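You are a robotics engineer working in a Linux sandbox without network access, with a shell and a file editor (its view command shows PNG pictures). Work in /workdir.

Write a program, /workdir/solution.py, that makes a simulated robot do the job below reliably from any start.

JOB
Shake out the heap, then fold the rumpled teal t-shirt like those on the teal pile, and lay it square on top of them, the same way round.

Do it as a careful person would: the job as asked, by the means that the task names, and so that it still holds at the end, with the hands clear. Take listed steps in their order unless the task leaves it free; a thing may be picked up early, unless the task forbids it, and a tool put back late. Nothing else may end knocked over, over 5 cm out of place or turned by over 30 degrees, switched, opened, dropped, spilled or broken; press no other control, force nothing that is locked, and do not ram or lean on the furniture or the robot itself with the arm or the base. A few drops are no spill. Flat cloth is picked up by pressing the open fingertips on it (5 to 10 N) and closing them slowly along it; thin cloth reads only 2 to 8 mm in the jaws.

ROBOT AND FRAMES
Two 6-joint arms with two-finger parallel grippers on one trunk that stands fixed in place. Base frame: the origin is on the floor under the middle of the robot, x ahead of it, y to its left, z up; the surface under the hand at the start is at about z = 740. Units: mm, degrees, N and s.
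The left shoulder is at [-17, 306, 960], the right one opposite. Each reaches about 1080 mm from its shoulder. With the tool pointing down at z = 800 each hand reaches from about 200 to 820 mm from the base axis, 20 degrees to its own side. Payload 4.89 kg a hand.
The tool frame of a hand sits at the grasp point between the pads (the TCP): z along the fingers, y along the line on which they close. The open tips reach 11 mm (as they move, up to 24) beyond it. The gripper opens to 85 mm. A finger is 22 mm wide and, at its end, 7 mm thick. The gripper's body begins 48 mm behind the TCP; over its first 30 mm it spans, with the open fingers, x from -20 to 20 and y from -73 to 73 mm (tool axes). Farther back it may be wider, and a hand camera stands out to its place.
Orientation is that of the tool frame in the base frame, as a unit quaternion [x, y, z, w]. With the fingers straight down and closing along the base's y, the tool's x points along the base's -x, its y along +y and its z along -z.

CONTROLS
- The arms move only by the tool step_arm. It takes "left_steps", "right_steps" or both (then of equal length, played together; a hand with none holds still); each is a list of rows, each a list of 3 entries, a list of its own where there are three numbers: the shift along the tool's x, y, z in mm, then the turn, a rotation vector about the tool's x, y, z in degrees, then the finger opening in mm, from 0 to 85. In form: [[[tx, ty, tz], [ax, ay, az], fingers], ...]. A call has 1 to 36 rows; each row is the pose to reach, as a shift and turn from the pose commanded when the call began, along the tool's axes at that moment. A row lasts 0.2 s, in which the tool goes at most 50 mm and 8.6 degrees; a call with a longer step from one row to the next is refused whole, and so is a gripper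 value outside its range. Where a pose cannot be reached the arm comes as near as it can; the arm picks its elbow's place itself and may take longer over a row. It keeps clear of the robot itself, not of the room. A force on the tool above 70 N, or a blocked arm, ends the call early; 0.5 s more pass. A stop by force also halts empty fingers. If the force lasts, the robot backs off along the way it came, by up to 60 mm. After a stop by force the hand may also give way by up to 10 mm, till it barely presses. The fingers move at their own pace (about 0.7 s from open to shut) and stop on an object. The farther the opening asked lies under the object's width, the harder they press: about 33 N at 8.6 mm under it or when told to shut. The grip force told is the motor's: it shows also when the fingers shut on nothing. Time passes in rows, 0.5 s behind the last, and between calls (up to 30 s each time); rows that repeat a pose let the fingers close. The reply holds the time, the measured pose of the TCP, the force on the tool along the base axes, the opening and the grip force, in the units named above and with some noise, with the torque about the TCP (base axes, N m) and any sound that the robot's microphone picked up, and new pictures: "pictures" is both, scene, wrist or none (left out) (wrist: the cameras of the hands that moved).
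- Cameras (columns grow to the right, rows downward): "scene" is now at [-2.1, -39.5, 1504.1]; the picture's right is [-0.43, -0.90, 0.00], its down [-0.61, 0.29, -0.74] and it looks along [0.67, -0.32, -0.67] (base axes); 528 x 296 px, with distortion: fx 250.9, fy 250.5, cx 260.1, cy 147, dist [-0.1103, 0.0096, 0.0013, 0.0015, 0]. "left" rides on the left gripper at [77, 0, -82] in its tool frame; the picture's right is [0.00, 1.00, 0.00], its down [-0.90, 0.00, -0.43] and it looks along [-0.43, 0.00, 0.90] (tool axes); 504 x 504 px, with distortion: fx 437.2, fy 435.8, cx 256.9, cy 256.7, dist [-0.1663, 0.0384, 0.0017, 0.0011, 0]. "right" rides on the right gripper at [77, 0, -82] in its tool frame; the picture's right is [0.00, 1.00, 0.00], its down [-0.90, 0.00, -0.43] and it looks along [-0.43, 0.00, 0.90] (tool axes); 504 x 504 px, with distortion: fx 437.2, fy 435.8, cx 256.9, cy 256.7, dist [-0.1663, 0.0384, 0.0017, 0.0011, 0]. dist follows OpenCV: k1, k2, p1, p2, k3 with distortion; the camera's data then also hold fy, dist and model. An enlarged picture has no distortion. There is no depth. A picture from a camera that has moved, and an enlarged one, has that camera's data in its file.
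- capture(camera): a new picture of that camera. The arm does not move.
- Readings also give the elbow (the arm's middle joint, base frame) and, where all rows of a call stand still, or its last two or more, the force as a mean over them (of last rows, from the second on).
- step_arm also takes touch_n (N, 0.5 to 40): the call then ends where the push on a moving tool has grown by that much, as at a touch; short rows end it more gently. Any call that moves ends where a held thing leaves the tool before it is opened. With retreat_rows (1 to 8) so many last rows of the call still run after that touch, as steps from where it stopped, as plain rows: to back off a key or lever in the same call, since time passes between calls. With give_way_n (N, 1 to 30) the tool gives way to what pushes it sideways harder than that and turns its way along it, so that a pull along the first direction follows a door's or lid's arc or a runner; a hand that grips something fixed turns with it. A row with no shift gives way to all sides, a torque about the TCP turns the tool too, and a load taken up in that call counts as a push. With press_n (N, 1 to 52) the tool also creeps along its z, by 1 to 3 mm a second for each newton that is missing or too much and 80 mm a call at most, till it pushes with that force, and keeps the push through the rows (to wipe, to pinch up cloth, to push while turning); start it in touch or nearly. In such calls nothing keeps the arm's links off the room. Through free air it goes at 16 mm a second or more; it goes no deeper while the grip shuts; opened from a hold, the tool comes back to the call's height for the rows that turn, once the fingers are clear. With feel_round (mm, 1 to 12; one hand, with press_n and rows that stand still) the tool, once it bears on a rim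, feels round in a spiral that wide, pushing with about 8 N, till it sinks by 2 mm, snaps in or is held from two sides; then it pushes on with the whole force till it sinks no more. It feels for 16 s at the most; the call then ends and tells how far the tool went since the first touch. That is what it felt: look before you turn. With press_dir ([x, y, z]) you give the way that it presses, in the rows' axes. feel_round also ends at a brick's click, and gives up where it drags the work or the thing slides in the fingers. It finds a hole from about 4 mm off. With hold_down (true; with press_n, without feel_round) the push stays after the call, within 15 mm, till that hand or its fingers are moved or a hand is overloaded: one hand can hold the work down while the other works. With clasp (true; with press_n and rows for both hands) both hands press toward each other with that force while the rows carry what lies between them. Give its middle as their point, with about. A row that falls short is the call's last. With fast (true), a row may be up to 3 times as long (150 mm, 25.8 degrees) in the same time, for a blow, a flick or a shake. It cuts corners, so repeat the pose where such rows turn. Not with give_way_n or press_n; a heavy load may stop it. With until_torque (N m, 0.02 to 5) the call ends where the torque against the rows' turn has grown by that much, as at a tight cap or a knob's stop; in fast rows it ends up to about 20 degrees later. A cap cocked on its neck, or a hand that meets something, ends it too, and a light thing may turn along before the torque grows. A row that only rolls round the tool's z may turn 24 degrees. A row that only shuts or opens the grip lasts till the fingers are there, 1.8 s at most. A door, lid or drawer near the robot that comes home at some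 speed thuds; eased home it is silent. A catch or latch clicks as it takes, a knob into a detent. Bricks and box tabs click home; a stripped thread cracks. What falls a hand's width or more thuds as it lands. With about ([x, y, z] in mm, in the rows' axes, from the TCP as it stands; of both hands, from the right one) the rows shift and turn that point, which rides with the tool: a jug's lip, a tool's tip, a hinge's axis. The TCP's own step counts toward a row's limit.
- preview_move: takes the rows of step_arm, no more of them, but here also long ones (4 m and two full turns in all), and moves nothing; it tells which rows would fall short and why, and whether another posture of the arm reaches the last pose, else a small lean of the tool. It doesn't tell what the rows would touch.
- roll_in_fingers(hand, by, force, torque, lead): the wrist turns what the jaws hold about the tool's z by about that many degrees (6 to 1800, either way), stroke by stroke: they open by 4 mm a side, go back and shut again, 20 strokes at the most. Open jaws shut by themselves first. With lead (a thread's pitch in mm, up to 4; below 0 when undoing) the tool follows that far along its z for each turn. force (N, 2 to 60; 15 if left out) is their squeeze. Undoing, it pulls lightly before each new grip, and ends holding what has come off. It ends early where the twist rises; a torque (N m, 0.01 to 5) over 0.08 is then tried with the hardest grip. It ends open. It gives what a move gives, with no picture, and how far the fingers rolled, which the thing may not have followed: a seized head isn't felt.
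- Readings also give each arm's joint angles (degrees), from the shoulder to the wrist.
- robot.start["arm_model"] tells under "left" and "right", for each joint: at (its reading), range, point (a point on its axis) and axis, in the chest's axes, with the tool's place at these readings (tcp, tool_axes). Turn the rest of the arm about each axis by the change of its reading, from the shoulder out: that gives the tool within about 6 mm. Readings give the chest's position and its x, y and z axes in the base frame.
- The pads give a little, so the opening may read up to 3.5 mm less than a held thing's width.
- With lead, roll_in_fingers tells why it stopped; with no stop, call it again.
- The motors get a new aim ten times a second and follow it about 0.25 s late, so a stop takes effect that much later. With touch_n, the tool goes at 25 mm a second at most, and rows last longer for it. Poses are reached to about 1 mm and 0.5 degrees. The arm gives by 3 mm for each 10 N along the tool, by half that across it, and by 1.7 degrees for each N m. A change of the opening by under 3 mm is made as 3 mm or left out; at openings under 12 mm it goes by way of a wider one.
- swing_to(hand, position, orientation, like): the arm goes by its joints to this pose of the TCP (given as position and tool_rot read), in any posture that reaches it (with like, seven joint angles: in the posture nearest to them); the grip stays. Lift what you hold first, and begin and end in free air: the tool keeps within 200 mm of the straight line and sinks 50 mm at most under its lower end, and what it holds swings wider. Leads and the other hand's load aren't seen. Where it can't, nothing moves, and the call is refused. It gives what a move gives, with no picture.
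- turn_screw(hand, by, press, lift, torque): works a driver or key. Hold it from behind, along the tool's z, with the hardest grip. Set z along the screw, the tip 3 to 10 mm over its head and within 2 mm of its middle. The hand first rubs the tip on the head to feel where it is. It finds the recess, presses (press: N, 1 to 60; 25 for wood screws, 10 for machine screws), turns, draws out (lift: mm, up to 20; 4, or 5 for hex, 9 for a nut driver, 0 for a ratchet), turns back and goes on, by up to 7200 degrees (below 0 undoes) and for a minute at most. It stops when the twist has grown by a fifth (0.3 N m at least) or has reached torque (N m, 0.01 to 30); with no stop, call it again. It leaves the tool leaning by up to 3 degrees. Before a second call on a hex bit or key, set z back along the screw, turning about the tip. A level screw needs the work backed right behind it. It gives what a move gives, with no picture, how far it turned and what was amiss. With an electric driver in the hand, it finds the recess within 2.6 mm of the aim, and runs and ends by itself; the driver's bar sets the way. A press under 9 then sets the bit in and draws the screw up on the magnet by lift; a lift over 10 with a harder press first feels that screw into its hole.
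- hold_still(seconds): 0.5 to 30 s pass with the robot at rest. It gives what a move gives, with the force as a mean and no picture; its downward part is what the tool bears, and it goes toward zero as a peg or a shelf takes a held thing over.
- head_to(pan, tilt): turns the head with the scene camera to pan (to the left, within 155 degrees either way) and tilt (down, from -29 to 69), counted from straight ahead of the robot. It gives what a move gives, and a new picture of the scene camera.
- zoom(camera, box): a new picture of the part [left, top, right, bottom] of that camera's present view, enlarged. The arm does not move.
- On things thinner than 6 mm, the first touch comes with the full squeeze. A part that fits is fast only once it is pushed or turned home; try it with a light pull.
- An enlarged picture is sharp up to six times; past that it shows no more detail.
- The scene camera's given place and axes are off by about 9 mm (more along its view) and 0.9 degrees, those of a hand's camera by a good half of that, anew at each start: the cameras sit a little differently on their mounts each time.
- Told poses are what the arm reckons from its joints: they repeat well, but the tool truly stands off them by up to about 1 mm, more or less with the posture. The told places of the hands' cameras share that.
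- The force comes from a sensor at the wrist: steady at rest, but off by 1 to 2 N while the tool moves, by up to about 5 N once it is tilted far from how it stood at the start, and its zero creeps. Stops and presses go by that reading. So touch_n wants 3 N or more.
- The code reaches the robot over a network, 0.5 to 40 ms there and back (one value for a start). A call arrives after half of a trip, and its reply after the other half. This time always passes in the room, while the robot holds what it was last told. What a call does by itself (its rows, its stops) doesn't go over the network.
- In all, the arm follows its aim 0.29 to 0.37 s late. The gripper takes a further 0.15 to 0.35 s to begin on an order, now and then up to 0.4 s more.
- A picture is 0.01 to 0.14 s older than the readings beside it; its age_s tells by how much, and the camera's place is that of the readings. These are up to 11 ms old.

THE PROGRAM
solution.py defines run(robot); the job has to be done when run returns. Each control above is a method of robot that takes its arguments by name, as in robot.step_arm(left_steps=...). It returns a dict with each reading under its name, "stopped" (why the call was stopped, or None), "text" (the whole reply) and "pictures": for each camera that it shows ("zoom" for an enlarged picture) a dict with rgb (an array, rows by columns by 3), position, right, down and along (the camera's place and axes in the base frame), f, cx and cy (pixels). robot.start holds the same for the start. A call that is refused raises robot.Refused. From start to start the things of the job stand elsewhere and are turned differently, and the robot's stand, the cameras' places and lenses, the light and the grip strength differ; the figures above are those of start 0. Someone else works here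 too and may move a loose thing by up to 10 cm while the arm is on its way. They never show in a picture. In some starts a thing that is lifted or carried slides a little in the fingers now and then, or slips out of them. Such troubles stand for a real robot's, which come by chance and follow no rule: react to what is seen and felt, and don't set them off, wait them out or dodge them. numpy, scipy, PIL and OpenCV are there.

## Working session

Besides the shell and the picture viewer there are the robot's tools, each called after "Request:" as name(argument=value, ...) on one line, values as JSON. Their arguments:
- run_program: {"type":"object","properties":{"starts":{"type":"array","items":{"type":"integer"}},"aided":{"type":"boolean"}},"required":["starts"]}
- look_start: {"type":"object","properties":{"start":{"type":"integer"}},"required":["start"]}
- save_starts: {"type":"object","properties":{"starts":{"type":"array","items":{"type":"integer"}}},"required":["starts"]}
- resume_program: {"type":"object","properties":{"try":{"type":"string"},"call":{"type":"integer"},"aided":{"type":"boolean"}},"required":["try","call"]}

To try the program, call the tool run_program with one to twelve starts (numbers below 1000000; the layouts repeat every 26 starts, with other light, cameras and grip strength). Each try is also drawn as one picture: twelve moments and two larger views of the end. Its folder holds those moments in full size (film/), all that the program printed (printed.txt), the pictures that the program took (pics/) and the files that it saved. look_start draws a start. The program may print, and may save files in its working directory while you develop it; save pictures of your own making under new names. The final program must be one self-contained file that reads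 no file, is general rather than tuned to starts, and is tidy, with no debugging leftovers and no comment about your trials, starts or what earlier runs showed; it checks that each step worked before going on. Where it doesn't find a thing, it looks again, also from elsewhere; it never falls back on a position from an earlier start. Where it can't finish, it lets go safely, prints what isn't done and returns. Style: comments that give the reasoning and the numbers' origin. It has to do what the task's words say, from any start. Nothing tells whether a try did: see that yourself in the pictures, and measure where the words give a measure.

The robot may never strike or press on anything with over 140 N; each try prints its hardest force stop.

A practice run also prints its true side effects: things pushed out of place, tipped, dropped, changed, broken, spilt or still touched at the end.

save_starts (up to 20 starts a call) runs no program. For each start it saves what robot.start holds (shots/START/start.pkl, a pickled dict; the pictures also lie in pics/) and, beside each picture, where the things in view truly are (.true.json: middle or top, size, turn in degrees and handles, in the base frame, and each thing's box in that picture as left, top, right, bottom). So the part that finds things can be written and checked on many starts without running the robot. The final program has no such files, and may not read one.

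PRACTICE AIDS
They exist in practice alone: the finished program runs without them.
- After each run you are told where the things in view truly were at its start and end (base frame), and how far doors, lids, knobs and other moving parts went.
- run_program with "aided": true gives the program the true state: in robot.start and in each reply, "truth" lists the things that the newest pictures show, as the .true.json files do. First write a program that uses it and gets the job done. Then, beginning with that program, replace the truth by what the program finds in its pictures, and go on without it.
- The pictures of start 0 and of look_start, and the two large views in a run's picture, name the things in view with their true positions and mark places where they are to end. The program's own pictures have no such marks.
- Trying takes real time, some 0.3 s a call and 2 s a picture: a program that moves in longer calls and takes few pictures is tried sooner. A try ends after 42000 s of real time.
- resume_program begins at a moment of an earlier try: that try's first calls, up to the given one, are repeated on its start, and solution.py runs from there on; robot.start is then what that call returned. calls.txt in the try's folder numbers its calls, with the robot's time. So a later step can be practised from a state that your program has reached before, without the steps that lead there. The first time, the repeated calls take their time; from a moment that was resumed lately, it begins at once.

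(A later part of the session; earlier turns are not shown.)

Request:
run_program(starts=[0,1,2,3,4,5,6,8,9,10,11,13], aided=true)

```text
start 0: the program ran to its end; ended at 15 s after 6 calls; force stops 0; side effects: none; picture: runs/017_start0/film.png
truly, at the start (base frame, mm): teal t-shirt middle [752.0, -382.0, 772.0], its own corners (two of the hem, then the upper outer ends) [[673.0, -377.0, 741.0], [746.0, -378.0, 741.0], [789.0, -486.0, 741.0], [707.0, -299.0, 741.0]], the middle of its top edge [833.0, -415.0, 745.0], 20% lying open; folded teal t-shirt middle [401.0, -273.0, 777.0], turned -85.0 degrees; folded teal t-shirt middle [403.0, -279.0, 756.0], turned -88.0 degrees; shirt board middle [401.0, -278.0, 743.0], turned -87.0 degrees
truly, at the end (base frame, mm): teal t-shirt middle [752.0, -382.0, 772.0], its own corners (two of the hem, then the upper outer ends) [[673.0, -377.0, 741.0], [746.0, -378.0, 741.0], [789.0, -486.0, 741.0], [707.0, -299.0, 741.0]], the middle of its top edge [833.0, -415.0, 745.0], 20% lying open; folded teal t-shirt middle [401.0, -273.0, 777.0], turned -85.0 degrees; folded teal t-shirt middle [403.0, -279.0, 756.0], turned -88.0 degrees; shirt board middle [401.0, -278.0, 743.0], turned -87.0 degrees

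start 1: the program ran to its end; ended at 16 s after 6 calls; force stops 0; side effects: none; picture: runs/017_start1/film.png
truly, at the start (base frame, mm): teal t-shirt middle [669.0, -367.0, 772.0], its own corners (two of the hem, then the upper outer ends) [[590.0, -372.0, 741.0], [662.0, -363.0, 741.0], [719.0, -465.0, 741.0], [613.0, -290.0, 741.0]], the middle of its top edge [753.0, -389.0, 745.0], 21% lying open; folded teal t-shirt middle [423.0, -274.0, 777.0], turned -110.0 degrees; folded teal t-shirt middle [418.0, -279.0, 756.0], turned -113.0 degrees; shirt board middle [420.0, -278.0, 743.0], turned -111.0 degrees
truly, at the end (base frame, mm): teal t-shirt middle [669.0, -367.0, 772.0], its own corners (two of the hem, then the upper outer ends) [[590.0, -372.0, 741.0], [662.0, -363.0, 741.0], [719.0, -465.0, 741.0], [613.0, -290.0, 741.0]], the middle of its top edge [753.0, -389.0, 745.0], 21% lying open; folded teal t-shirt middle [423.0, -274.0, 777.0], turned -110.0 degrees; folded teal t-shirt middle [418.0, -279.0, 756.0], turned -113.0 degrees; shirt board middle [420.0, -278.0, 743.0], turned -111.0 degrees

start 2: the program ran to its end; ended at 15 s after 6 calls; force stops 0; side effects: none; picture: runs/017_start2/film.png
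truly, at the start (base frame, mm): teal t-shirt middle [672.0, -384.0, 772.0], its own corners (two of the hem, then the upper outer ends) [[593.0, -375.0, 741.0], [665.0, -380.0, 741.0], [703.0, -490.0, 741.0], [631.0, -299.0, 741.0]], the middle of its top edge [750.0, -422.0, 745.0], 21% lying open; folded teal t-shirt middle [413.0, -309.0, 777.0], turned -83.0 degrees; folded teal t-shirt middle [415.0, -313.0, 756.0], turned -86.0 degrees; shirt board middle [412.0, -314.0, 743.0], turned -85.0 degrees
truly, at the end (base frame, mm): teal t-shirt middle [672.0, -384.0, 772.0], its own corners (two of the hem, then the upper outer ends) [[593.0, -375.0, 741.0], [665.0, -380.0, 741.0], [703.0, -490.0, 741.0], [631.0, -299.0, 741.0]], the middle of its top edge [750.0, -422.0, 745.0], 21% lying open; folded teal t-shirt middle [413.0, -309.0, 777.0], turned -83.0 degrees; folded teal t-shirt middle [415.0, -313.0, 756.0], turned -86.0 degrees; shirt board middle [412.0, -314.0, 743.0], turned -85.0 degrees

start 3: the program ran to its end; ended at 15 s after 6 calls; force stops 0; side effects: none; picture: runs/017_start3/film.png
truly, at the start (base frame, mm): teal t-shirt middle [696.0, -459.0, 772.0], its own corners (two of the hem, then the upper outer ends) [[621.0, -433.0, 741.0], [691.0, -453.0, 741.0], [705.0, -569.0, 741.0], [674.0, -367.0, 741.0]], the middle of its top edge [765.0, -511.0, 745.0], 21% lying open; folded teal t-shirt middle [427.0, -343.0, 777.0], turned -87.0 degrees; folded teal t-shirt middle [428.0, -350.0, 756.0], turned -90.0 degrees; shirt board middle [426.0, -348.0, 743.0], turned -88.0 degrees
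truly, at the end (base frame, mm): teal t-shirt middle [696.0, -459.0, 772.0], its own corners (two of the hem, then the upper outer ends) [[621.0, -433.0, 741.0], [691.0, -453.0, 741.0], [705.0, -569.0, 741.0], [674.0, -367.0, 741.0]], the middle of its top edge [765.0, -511.0, 745.0], 21% lying open; folded teal t-shirt middle [427.0, -343.0, 777.0], turned -87.0 degrees; folded teal t-shirt middle [428.0, -350.0, 756.0], turned -90.0 degrees; shirt board middle [426.0, -348.0, 743.0], turned -88.0 degrees

start 4: the program ran to its end; ended at 15 s after 6 calls; force stops 0; side effects: none; picture: runs/017_start4/film.png
truly, at the start (base frame, mm): teal t-shirt middle [746.0, -452.0, 772.0], its own corners (two of the hem, then the upper outer ends) [[672.0, -424.0, 741.0], [742.0, -446.0, 741.0], [752.0, -562.0, 741.0], [727.0, -359.0, 741.0]], the middle of its top edge [814.0, -506.0, 745.0], 21% lying open; folded teal t-shirt middle [397.0, -330.0, 777.0], turned -90.0 degrees; folded teal t-shirt middle [396.0, -340.0, 756.0], turned -93.0 degrees; shirt board middle [396.0, -335.0, 743.0], turned -92.0 degrees
truly, at the end (base frame, mm): teal t-shirt middle [746.0, -452.0, 772.0], its own corners (two of the hem, then the upper outer ends) [[672.0, -424.0, 741.0], [742.0, -446.0, 741.0], [752.0, -562.0, 741.0], [727.0, -359.0, 741.0]], the middle of its top edge [814.0, -506.0, 745.0], 21% lying open; folded teal t-shirt middle [397.0, -330.0, 777.0], turned -90.0 degrees; folded teal t-shirt middle [396.0, -340.0, 756.0], turned -93.0 degrees; shirt board middle [396.0, -335.0, 743.0], turned -92.0 degrees

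start 5: the program ran to its end; ended at 13 s after 6 calls; force stops 0; side effects: none; picture: runs/017_start5/film.png
truly, at the start (base frame, mm): teal t-shirt middle [709.0, -354.0, 772.0], its own corners (two of the hem, then the upper outer ends) [[635.0, -382.0, 741.0], [702.0, -353.0, 741.0], [785.0, -434.0, 741.0], [634.0, -297.0, 741.0]], the middle of its top edge [796.0, -352.0, 745.0], 20% lying open; folded teal t-shirt middle [417.0, -354.0, 777.0], turned -100.0 degrees; folded teal t-shirt middle [414.0, -366.0, 756.0], turned -103.0 degrees; shirt board middle [415.0, -358.0, 743.0], turned -101.0 degrees
truly, at the end (base frame, mm): teal t-shirt middle [709.0, -354.0, 772.0], its own corners (two of the hem, then the upper outer ends) [[635.0, -382.0, 741.0], [702.0, -353.0, 741.0], [785.0, -434.0, 741.0], [634.0, -297.0, 741.0]], the middle of its top edge [796.0, -352.0, 745.0], 20% lying open; folded teal t-shirt middle [417.0, -354.0, 777.0], turned -100.0 degrees; folded teal t-shirt middle [414.0, -366.0, 756.0], turned -103.0 degrees; shirt board middle [415.0, -358.0, 743.0], turned -101.0 degrees

start 6: the program ran to its end; ended at 15 s after 6 calls; force stops 0; side effects: none; picture: runs/017_start6/film.png
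truly, at the start (base frame, mm): teal t-shirt middle [724.0, -357.0, 772.0], its own corners (two of the hem, then the upper outer ends) [[645.0, -345.0, 741.0], [718.0, -352.0, 741.0], [752.0, -463.0, 741.0], [686.0, -270.0, 741.0]], the middle of its top edge [801.0, -396.0, 745.0], 21% lying open; folded teal t-shirt middle [417.0, -271.0, 777.0], turned -68.0 degrees; folded teal t-shirt middle [420.0, -278.0, 756.0], turned -71.0 degrees; shirt board middle [418.0, -276.0, 743.0], turned -70.0 degrees
truly, at the end (base frame, mm): teal t-shirt middle [724.0, -357.0, 772.0], its own corners (two of the hem, then the upper outer ends) [[645.0, -345.0, 741.0], [718.0, -352.0, 741.0], [752.0, -463.0, 741.0], [686.0, -270.0, 741.0]], the middle of its top edge [801.0, -396.0, 745.0], 21% lying open; folded teal t-shirt middle [417.0, -271.0, 777.0], turned -68.0 degrees; folded teal t-shirt middle [420.0, -278.0, 756.0], turned -71.0 degrees; shirt board middle [418.0, -276.0, 743.0], turned -70.0 degrees

start 8: the program ran to its end; ended at 14 s after 6 calls; force stops 0; side effects: none; picture: runs/017_start8/film.png
truly, at the start (base frame, mm): teal t-shirt middle [732.0, -418.0, 772.0], its own corners (two of the hem, then the upper outer ends) [[653.0, -407.0, 741.0], [726.0, -413.0, 741.0], [762.0, -524.0, 741.0], [692.0, -332.0, 741.0]], the middle of its top edge [810.0, -456.0, 745.0], 21% lying open; folded teal t-shirt middle [403.0, -367.0, 777.0], turned -104.0 degrees; folded teal t-shirt middle [399.0, -377.0, 756.0], turned -107.0 degrees; shirt board middle [401.0, -372.0, 743.0], turned -105.0 degrees
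truly, at the end (base frame, mm): teal t-shirt middle [732.0, -418.0, 772.0], its own corners (two of the hem, then the upper outer ends) [[653.0, -407.0, 741.0], [726.0, -413.0, 741.0], [762.0, -524.0, 741.0], [692.0, -332.0, 741.0]], the middle of its top edge [810.0, -456.0, 745.0], 21% lying open; folded teal t-shirt middle [403.0, -367.0, 777.0], turned -104.0 degrees; folded teal t-shirt middle [399.0, -377.0, 756.0], turned -107.0 degrees; shirt board middle [401.0, -372.0, 743.0], turned -105.0 degrees

start 9: the program ran to its end; ended at 15 s after 6 calls; force stops 0; side effects: none; picture: runs/017_start9/film.png
truly, at the start (base frame, mm): teal t-shirt middle [751.0, -403.0, 772.0], its own corners (two of the hem, then the upper outer ends) [[674.0, -386.0, 741.0], [746.0, -398.0, 741.0], [772.0, -511.0, 741.0], [719.0, -314.0, 741.0]], the middle of its top edge [826.0, -448.0, 745.0], 21% lying open; folded teal t-shirt middle [412.0, -303.0, 777.0], turned -98.0 degrees; folded teal t-shirt middle [410.0, -317.0, 756.0], turned -100.0 degrees; shirt board middle [411.0, -308.0, 743.0], turned -99.0 degrees
truly, at the end (base frame, mm): teal t-shirt middle [751.0, -403.0, 772.0], its own corners (two of the hem, then the upper outer ends) [[674.0, -386.0, 741.0], [746.0, -398.0, 741.0], [772.0, -511.0, 741.0], [719.0, -314.0, 741.0]], the middle of its top edge [826.0, -448.0, 745.0], 21% lying open; folded teal t-shirt middle [412.0, -303.0, 777.0], turned -98.0 degrees; folded teal t-shirt middle [410.0, -317.0, 756.0], turned -100.0 degrees; shirt board middle [411.0, -308.0, 743.0], turned -99.0 degrees

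start 10: the program ran to its end; ended at 14 s after 6 calls; force stops 0; side effects: none; picture: runs/017_start10/film.png
truly, at the start (base frame, mm): teal t-shirt middle [761.0, -390.0, 772.0], its own corners (two of the hem, then the upper outer ends) [[682.0, -396.0, 741.0], [754.0, -386.0, 741.0], [813.0, -487.0, 741.0], [704.0, -314.0, 741.0]], the middle of its top edge [845.0, -410.0, 745.0], 21% lying open; folded teal t-shirt middle [431.0, -284.0, 777.0], turned -84.0 degrees; folded teal t-shirt middle [433.0, -289.0, 756.0], turned -87.0 degrees; shirt board middle [431.0, -289.0, 743.0], turned -86.0 degrees
truly, at the end (base frame, mm): teal t-shirt middle [761.0, -390.0, 772.0], its own corners (two of the hem, then the upper outer ends) [[682.0, -396.0, 741.0], [754.0, -386.0, 741.0], [813.0, -487.0, 741.0], [704.0, -314.0, 741.0]], the middle of its top edge [845.0, -410.0, 745.0], 21% lying open; folded teal t-shirt middle [431.0, -284.0, 777.0], turned -84.0 degrees; folded teal t-shirt middle [433.0, -289.0, 756.0], turned -87.0 degrees; shirt board middle [431.0, -289.0, 743.0], turned -86.0 degrees

start 11: the program ran to its end; ended at 13 s after 6 calls; force stops 0; side effects: none; picture: runs/017_start11/film.png
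truly, at the start (base frame, mm): teal t-shirt middle [732.0, -434.0, 772.0], its own corners (two of the hem, then the upper outer ends) [[653.0, -427.0, 741.0], [726.0, -430.0, 741.0], [767.0, -539.0, 741.0], [689.0, -350.0, 741.0]], the middle of its top edge [812.0, -469.0, 745.0], 21% lying open; folded teal t-shirt middle [436.0, -293.0, 777.0], turned -84.0 degrees; folded teal t-shirt middle [438.0, -298.0, 756.0], turned -87.0 degrees; shirt board middle [435.0, -298.0, 743.0], turned -86.0 degrees
truly, at the end (base frame, mm): teal t-shirt middle [732.0, -434.0, 772.0], its own corners (two of the hem, then the upper outer ends) [[653.0, -427.0, 741.0], [726.0, -430.0, 741.0], [767.0, -539.0, 741.0], [689.0, -350.0, 741.0]], the middle of its top edge [812.0, -469.0, 745.0], 21% lying open; folded teal t-shirt middle [436.0, -293.0, 777.0], turned -84.0 degrees; folded teal t-shirt middle [438.0, -298.0, 756.0], turned -87.0 degrees; shirt board middle [435.0, -298.0, 743.0], turned -86.0 degrees

start 13: the program ran to its end; ended at 16 s after 6 calls; force stops 0; side effects: none; picture: runs/017_start13/film.png
truly, at the start (base frame, mm): teal t-shirt middle [710.0, -346.0, 772.0], its own corners (two of the hem, then the upper outer ends) [[633.0, -328.0, 741.0], [705.0, -341.0, 741.0], [730.0, -455.0, 741.0], [679.0, -257.0, 741.0]], the middle of its top edge [784.0, -392.0, 745.0], 21% lying open; folded teal t-shirt middle [458.0, -242.0, 777.0], turned -88.0 degrees; folded teal t-shirt middle [457.0, -250.0, 756.0], turned -91.0 degrees; shirt board middle [456.0, -247.0, 743.0], turned -89.0 degrees
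truly, at the end (base frame, mm): teal t-shirt middle [710.0, -346.0, 772.0], its own corners (two of the hem, then the upper outer ends) [[633.0, -328.0, 741.0], [705.0, -341.0, 741.0], [730.0, -455.0, 741.0], [679.0, -257.0, 741.0]], the middle of its top edge [784.0, -392.0, 745.0], 21% lying open; folded teal t-shirt middle [458.0, -242.0, 777.0], turned -88.0 degrees; folded teal t-shirt middle [457.0, -250.0, 756.0], turned -91.0 degrees; shirt board middle [456.0, -247.0, 743.0], turned -89.0 degrees
```

```bash
cd /workdir; ls; ls dev; for d in runs/017_start*; do echo == $d; grep -v '^ *$' $d/printed.txt | cut -c1-200 | head -40; done
```

```text
dev
dev_v1
dev_v2
dev_v3
dev_v4
dev_v5
pics
runs
shots
solution.py
start0
view
again.py
base.py
build.sh
closing.py
decide.py
e1.py
e2.py
e3.py
e4.py
e5.py
final.sh
fing.py
hems.py
judge.py
mock.py
mont.py
p1_vision.py
p2_motion.py
p3_job.py
p4_run.py
p7_piles.py
p8_starts.py
p9_debug.py
p9_probe.py
probe.py
sheet.py
t1.py
variants.py
vis.py
== runs/017_start0
pile 7 [372.0, -327.0, -6.0] spread 54
   start [[1, 1, 1], [-1, 0, 0]] lean [[-1, -12], [1, 12]] 
   draw [[1, 1, 0], [-1, 0, 0]] lean [[0, 0], [-8, -2]] 
   beyond [[10, 0, 0], [12, -2, 0]] lean [[0, 0], [-14, -3]]  SHORT t: 11.3 left_position: [272.7, -262.7, 844.0] left_tool_rot: [0.74, 0.672, -0.009, 0.003] left_ft_force: [3.2, 5.9, -0.3] left_ft_to
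     joints [61.6, 38.8, 0.0, 83.0, 122.3, 89.1, -33.9] [-19.5, -26.7, 0.0, 155.0, 119.6, 94.6, -103.5]
   up [[9, 1, -38], [12, -2, -53]] lean [[0, 0], [-14, -3]]  SHORT t: 12.2 left_position: [271.7, -262.2, 859.8] left_tool_rot: [0.741, 0.671, -0.004, 0.002] left_ft_force: [1.5, 5.6, -4.0] left_ft_to
     joints [61.8, 37.7, 0.0, 82.2, 120.2, 89.5, -33.9] [-19.5, -26.4, 0.0, 154.5, 118.8, 94.6, -103.4]
   back [[-1, -4, 2], [0, 3, -1]] lean [[0, 0], [0, 0]] 
== runs/017_start1
pile 7 [372.0, -327.0, -6.0] spread 57
   start [[0, 0, 1], [0, 0, 0]] lean [[-1, -12], [1, 12]] 
   draw [[0, 0, 0], [0, 0, 0]] lean [[0, 0], [-8, -2]] 
   beyond [[4, 0, -1], [0, 0, 0]] lean [[0, 0], [-14, -3]] 
   up [[5, 0, -1], [0, 0, 0]] lean [[0, 0], [-14, -3]] 
   back [[3, -1, 0], [0, 0, 0]] lean [[0, 0], [0, 0]] 
== runs/017_start10
pile 22 [419.0, -339.0, 18.0] spread 54
   start [[0, 0, -1], [0, 0, 0]] lean [[4, -11], [-4, 11]] 
   draw [[2, 0, 0], [0, 0, 0]] lean [[0, 0], [0, 0]] 
   beyond [[22, 7, -1], [11, 4, -1]] lean [[0, 0], [0, 0]]  SHORT t: 10.7 left_position: [313.5, -317.3, 842.6] left_tool_rot: [0.587, 0.809, -0.004, 0.006] left_ft_force: [0.6, 0.0, -0.2] left_ft_tor
     joints [61.1, 46.9, 0.0, 68.4, 116.1, 90.0, -10.8] [-29.6, -18.3, 0.0, 153.6, 135.3, 90.0, -137.9]
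   up [[15, 5, -37], [4, 1, -18]] lean [[0, 0], [0, 0]]  SHORT t: 11.8 left_position: [306.6, -319.1, 861.1] left_tool_rot: [0.587, 0.809, -0.005, 0.003] left_ft_force: [-0.3, 0.2, -0.5] left_ft_torqu
     joints [61.6, 45.8, 0.0, 67.4, 113.7, 89.7, -10.4] [-31.2, -27.2, 0.0, 150.7, 123.5, 90.0, -138.9]
   back [[-1, -1, 1], [1, 1, -1]] lean [[0, 0], [0, 0]] 
== runs/017_start11
pile 4 [397.0, -330.0, 0.0] spread 54
   start [[-2, 0, 0], [0, 0, 1]] lean [[0, -12], [0, 12]] 
   draw [[-1, 0, 0], [0, 0, 0]] lean [[0, 0], [-2, 0]] 
   beyond [[0, 1, 0], [0, 0, 1]] lean [[0, 0], [-8, -1]] 
   up [[0, 0, 0], [0, 0, 0]] lean [[0, 0], [-8, -1]] 
   back [[0, 0, 0], [0, 0, 0]] lean [[0, 0], [0, 0]] 
== runs/017_start13
pile 18 [401.0, -341.0, -15.0] spread 54
   start [[0, 1, 1], [1, 1, 0]] lean [[-2, -13], [3, 12]] 
   draw [[1, 0, 0], [0, 1, 0]] lean [[0, 0], [-4, -1]] 
   beyond [[2, 1, -1], [0, 1, 0]] lean [[0, 0], [-8, -2]] 
   up [[2, 1, -1], [0, 1, 0]] lean [[0, 0], [-8, -2]] 
   back [[-1, -1, 0], [0, 0, 1]] lean [[0, 0], [0, 0]] 
== runs/017_start2
pile 7 [372.0, -327.0, -6.0] spread 60
   start [[1, 1, 0], [0, 1, 0]] lean [[-1, -12], [1, 12]] 
   draw [[0, 1, 0], [-1, 0, 0]] lean [[0, 0], [-8, -1]] 
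   beyond [[0, 0, 0], [0, 0, 1]] lean [[0, 0], [-14, -3]] 
   up [[0, 0, 0], [0, 0, 0]] lean [[0, 0], [-14, -3]] 
   back [[0, 0, 0], [0, 0, 0]] lean [[0, 0], [0, 0]] 
== runs/017_start3
pile 25 [393.0, -358.0, 17.0] spread 54
   start [[0, 0, 0], [0, 1, 0]] lean [[4, -11], [-4, 11]] 
   draw [[7, 2, 0], [0, 0, 0]] lean [[0, 0], [0, 0]] 
   beyond [[30, 10, -2], [12, 4, -1]] lean [[0, 0], [-4, 0]]  SHORT t: 11.7 left_position: [295.8, -330.8, 842.3] left_tool_rot: [0.595, 0.804, -0.012, 0.017] left_ft_force: [0.0, -0.3, -0.4] left_ft_
     joints [62.6, 47.2, 0.0, 68.3, 117.9, 89.6, -10.3] [-35.9, -23.2, 0.0, 155.3, 130.2, 90.8, -142.8]
   up [[27, 9, -51], [7, 3, -36]] lean [[0, 0], [-4, 0]]  SHORT t: 12.5 left_position: [293.0, -331.5, 846.5] left_tool_rot: [0.595, 0.804, -0.012, 0.017] left_ft_force: [-0.3, -0.3, 0.2] left_ft_torq
     joints [62.8, 46.9, 0.0, 68.2, 117.4, 89.6, -10.1] [-36.2, -27.4, 0.0, 153.3, 123.5, 91.4, -143.0]
   back [[0, 0, 0], [-2, 0, 0]] lean [[0, 0], [0, 0]] 
== runs/017_start4
pile 25 [393.0, -358.0, 17.0] spread 57
   start [[0, 1, 1], [0, 0, -1]] lean [[4, -11], [-4, 11]] 
   draw [[4, 2, 0], [0, 0, 0]] lean [[0, 0], [0, 0]] 
   beyond [[28, 9, -1], [12, 4, -1]] lean [[0, 0], [-4, 0]]  SHORT t: 12.3 left_position: [293.4, -328.4, 842.6] left_tool_rot: [0.595, 0.804, -0.01, 0.012] left_ft_force: [0.2, -0.2, -0.8] left_ft_to
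     joints [62.7, 47.0, 0.0, 68.5, 117.3, 89.6, -10.3] [-36.3, -23.1, 0.0, 155.4, 130.7, 91.0, -143.5]
   up [[25, 8, -51], [8, 2, -36]] lean [[0, 0], [-4, 0]]  SHORT t: 13.3 left_position: [290.4, -330.0, 846.5] left_tool_rot: [0.595, 0.804, -0.01, 0.012] left_ft_force: [0.0, -0.6, -0.6] left_ft_torqu
     joints [63.0, 46.8, 0.0, 68.2, 116.8, 89.6, -10.1] [-36.8, -27.0, 0.0, 153.1, 123.7, 91.4, -143.6]
   back [[0, 0, 0], [0, 1, 0]] lean [[0, 0], [0, 0]] 
== runs/017_start5
pile 25 [393.0, -358.0, 17.0] spread 60
   start [[-1, 0, 0], [0, 0, 0]] lean [[4, -11], [-4, 11]] 
   draw [[3, 1, 0], [0, 0, 0]] lean [[0, 0], [0, 0]] 
   beyond [[27, 8, -5], [23, 7, -6]] lean [[0, 0], [-4, 1]]  SHORT t: 10.1 left_position: [291.2, -326.7, 839.0] left_tool_rot: [0.593, 0.805, -0.009, 0.012] left_ft_force: [0.1, -0.9, 0.1] left_ft_to
     joints [62.8, 47.0, 0.0, 69.0, 117.7, 89.7, -10.0] [-35.5, -20.3, 0.0, 155.6, 135.2, 90.0, -142.4]
   up [[27, 8, -58], [16, 5, -40]] lean [[0, 0], [-4, 1]]  SHORT t: 10.9 left_position: [291.0, -327.5, 840.0] left_tool_rot: [0.593, 0.805, -0.008, 0.011] left_ft_force: [-0.3, -0.8, 0.2] left_ft_tor
     joints [62.9, 47.0, 0.0, 68.9, 117.5, 89.7, -9.9] [-36.5, -25.7, 0.0, 153.7, 127.0, 90.6, -143.3]
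   back [[-1, 0, 1], [1, 0, -1]] lean [[0, 0], [0, 0]] 
== runs/017_start6
pile 17 [387.0, -320.0, -14.0] spread 54
   start [[1, 1, 1], [0, 0, 0]] lean [[-3, -12], [3, 12]] 
   draw [[1, 1, 1], [0, 0, 0]] lean [[0, 0], [-6, -2]] 
   beyond [[3, 2, 0], [0, 0, 1]] lean [[0, 0], [-10, -3]] 
   up [[3, 2, -1], [-1, 0, 0]] lean [[0, 0], [-10, -3]] 
   back [[0, 0, 0], [0, 1, 0]] lean [[0, 0], [0, 0]] 
== runs/017_start8
pile 8 [403.0, -367.0, -14.0] spread 54
   start [[0, 0, -1], [0, 0, 0]] lean [[0, -17], [3, 12]] 
   draw [[0, 0, 0], [1, 0, 1]] lean [[0, 0], [-4, 0]] 
   beyond [[1, 1, 0], [0, 0, 0]] lean [[0, 0], [-8, -1]] 
   up [[1, 0, -1], [0, 1, 0]] lean [[0, 0], [-8, -1]] 
   back [[0, 1, 0], [0, 1, 0]] lean [[0, 0], [0, 0]] 
== runs/017_start9
pile 12 [405.0, -360.0, -22.0] spread 54
   start [[0, 1, 1], [0, 0, 0]] lean [[1, -19], [4, 11]] 
   draw [[1, 2, 2], [0, 0, 0]] lean [[0, 0], [-4, -1]] 
   beyond [[2, 2, 0], [0, -1, 0]] lean [[0, 0], [-8, -2]] 
   up [[2, 2, 0], [0, 0, 0]] lean [[0, 0], [-8, -2]] 
   back [[-1, 0, 0], [-1, 0, 0]] lean [[2, -3], [0, 0]] 
```

```bash
cd /workdir; wc -l dev/p*.py; cat dev/p2_motion.py
```

```text
  373 dev/p1_vision.py
  155 dev/p2_motion.py
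  606 dev/p3_job.py
    5 dev/p4_run.py
    1 dev/p7_piles.py
    2 dev/p8_starts.py
  133 dev/p9_debug.py
   26 dev/p9_probe.py
   24 dev/probe.py
 1325 total


# ------------------------------------------------------------------------------------ moving

TIP = 24.0                               # nearly shut, the fingers end this far beyond the TCP
SHOULDER = {'left': np.array([60.0, 420, 960]), 'right': np.array([60.0, -420, 960])}   # on the first axes
ARM_SPAN = 805.0                         # upper arm and forearm are 817 long (the arm model), less a reserve
ARM_FOLDED = 165.0                       # what they span with the elbow at the end of its range, and a reserve


class Pose:
    """Where the fingertips are, how the hand is turned, and its opening.

    yaw is the way that the hand's camera faces (the fingers close across it); lean is the level
    way in which the fingers point, as long as they are degrees off the vertical. A pose is one
    vector, so that poses can be blended without the wrist taking a short cut over its limit.
    """

    def __init__(self, tip, yaw, lean=(0, 0), jaw=0):
        self.v = np.array([*tip, yaw, *lean, jaw], float)
        self.tip, self.lean = self.v[:3], self.v[4:6]
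        self.yaw, self.jaw = self.v[3], self.v[6]

    def but(self, xy=None, z=None, yaw=None, lean=None, jaw=None):
        return Pose([*(self.tip[:2] if xy is None else xy), self.tip[2] if z is None else z],
                    self.yaw if yaw is None else yaw, self.lean if lean is None else lean,
                    self.jaw if jaw is None else jaw)

    def raised(self, by):
        return self.but(z=self.tip[2] + by)

    def toward(self, other, part):
        v = self.v + part * (other.v - self.v)
        return Pose(v[:3], v[3], v[4:6], other.jaw)

    def rot(self):
        return (Rot.from_rotvec([self.lean[1], -self.lean[0], 0], degrees=True)
                * Rot.from_euler('z', self.yaw, degrees=True) * Rot.from_quat([0, 1, 0, 0]))

    def tcp(self):
        return self.tip - TIP * self.rot().apply(UP)


def heading(hand, xy):
    return bearing(np.asarray(xy)[:2] - SHOULDER[hand][:2])


def wrist_point(hand, pose):
    """The end of the forearm. From the arm model: the wrist's middle lies 242 mm behind the TCP,
    134 mm inward of the arm's plane and 100 mm beyond the forearm's end."""
    along = pose.rot().apply(UP)
    middle = pose.tcp() - 242 * along - SHOULDER[hand]
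    turn = bearing(middle) + SIDE[hand] * np.degrees(np.arcsin(min(1, 134 / np.hypot(*middle[:2]))))
    normal = np.r_[leftward(unit(turn)), 0]
    link = np.cross(along, normal)
    end = middle - 100 * link / np.linalg.norm(link)
    return SHOULDER[hand] + end - normal * (end @ normal)


def in_reach(hand, pose):
    """True if the arm gets there with its wrist (60 mm in radius) and hand (up to 70) clear of the walls."""
    end = wrist_point(hand, pose)
    middle = pose.tcp() - 242 * pose.rot().apply(UP)
    camera = pose.tcp() + pose.rot().apply([77, 0, -82])
    return (ARM_FOLDED < np.linalg.norm(end - SHOULDER[hand]) < ARM_SPAN and np.hypot(*(middle - SHOULDER[hand])[:2]) > 255
            and abs(pose.yaw - heading(hand, end)) < 165 and end[1] < TABLE_AREA[3] - 65
            and max(middle[0] + 65, pose.tip[0] + 50, camera[0] + 30) < TABLE_AREA[1]
            and max(middle[1] + 65, pose.tip[1] + 50, camera[1] + 30) < TABLE_AREA[3])


def reaching(hand, pose):
    """The pose, with the fingers pointed away from the shoulder or toward it as far as the arm's reach asks."""
    outward = unit(heading(hand, pose.tip))
    for _ in range(20):
        span = np.linalg.norm(wrist_point(hand, pose) - SHOULDER[hand])
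        if span > ARM_SPAN:
            pose = pose.but(lean=pose.lean + 2 * outward)
        elif span < ARM_FOLDED or np.hypot(*(pose.tcp() - 242 * pose.rot().apply(UP) - SHOULDER[hand])[:2]) < 255:
            pose = pose.but(lean=pose.lean - 2 * outward)
    return pose


class Arms:
    """Moves the hands through poses given in the base frame."""

    def __init__(self, robot):
        self.robot = robot
        self.reply = robot.start
        self.pose = {}
        for hand in HANDS:
            opening = self.reply[hand + '_opening']
            self.pose[hand] = self.measured(hand, heading(hand, self.reply[hand + '_position']),
                                            min(opening, 85) if opening > 15 else 0)

    def measured(self, hand, near_yaw, jaw):
        rot = Rot.from_quat(self.reply[hand + '_tool_rot'])
        along = rot.apply(UP)
        lean = np.degrees(np.arccos(np.clip(-along[2], -1, 1))) * unit(bearing(along))
        yaw = bearing((Rot.from_rotvec([-lean[1], lean[0], 0], degrees=True) * rot).apply([-1, 0, 0]))
        return Pose(self.reply[hand + '_position'] + TIP * along, near_yaw + wrap(yaw - near_yaw), lean, jaw)

    def opening(self, hand):
        return self.reply[hand + '_opening']

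    def holds(self, hand):
        return self.pose[hand].jaw == 0 and self.opening(hand) > 0.5     # one ply reads 0.7 mm, empty jaws 0

    def span(self):
        return np.linalg.norm(self.pose['left'].tip - self.pose['right'].tip)

    def play(self, rows, look=False, **options):
        """Runs one pose a row for each hand given. Raises Setback if they don't get there."""
        count = len(next(iter(rows.values())))
        for first in range(0, count, 36):
            call = dict(options)
            for hand, poses in rows.items():
                back, tcp = self.pose[hand].rot().inv(), self.pose[hand].tcp()
                call[hand + '_steps'] = [[back.apply(p.tcp() - tcp).tolist(), (back * p.rot()).as_rotvec(degrees=True).tolist(),
                                          float(p.jaw)] for p in poses[first:first + 36]]
            if look and first + 36 >= count:
                call['pictures'] = 'wrist'
            self.reply = self.robot.step_arm(**call)
            short = False
            for hand, poses in rows.items():
                aim = poses[first:first + 36][-1]
                jaw = self.pose[hand].jaw if self.reply['stopped'] else aim.jaw
                got = self.measured(hand, aim.yaw, jaw)
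                off = np.linalg.norm(got.tip - aim.tip)
                if 'press_n' in options:             # the aim now lies deeper: 3 mm for 10 N
                    self.pose[hand] = aim.but(z=got.tip[2] - 0.3 * max(0, self.reply[hand + '_ft_force'][2]))
                else:
                    self.pose[hand] = got if self.reply['stopped'] or off > 12 else aim
                    short |= off > 12
            if self.reply['stopped'] and 'touch_n' in options:
                return
            if self.reply['stopped'] or short:
                raise Setback(self.reply['stopped'] or 'an arm fell short')

    def move(self, paths, stride=47.0, look=False, **options):
        """Goes through each hand's poses in straight lines, the hands in step, stride mm a row at most."""
        paths = {hand: path if isinstance(path, list) else [path] for hand, path in paths.items()}
        rows, at = {hand: [] for hand in paths}, dict(self.pose)
        for goals in zip(*paths.values()):
            count = 1
            for hand, goal in zip(paths, goals):
                turn = abs(goal.yaw - at[hand].yaw), np.linalg.norm(goal.lean - at[hand].lean)
                count = max(count, np.linalg.norm(goal.tip - at[hand].tip) / stride, np.hypot(*turn) / 8)
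            count = int(np.ceil(count))
            for hand, goal in zip(paths, goals):
                rows[hand] += [at[hand].toward(goal, (k + 1) / count) for k in range(count)]
                at[hand] = goal
        if look:                         # a picture may be 0.14 s old: be at rest by then
            for hand in paths:
                rows[hand].append(at[hand])
        self.play(rows, look, **options)
```

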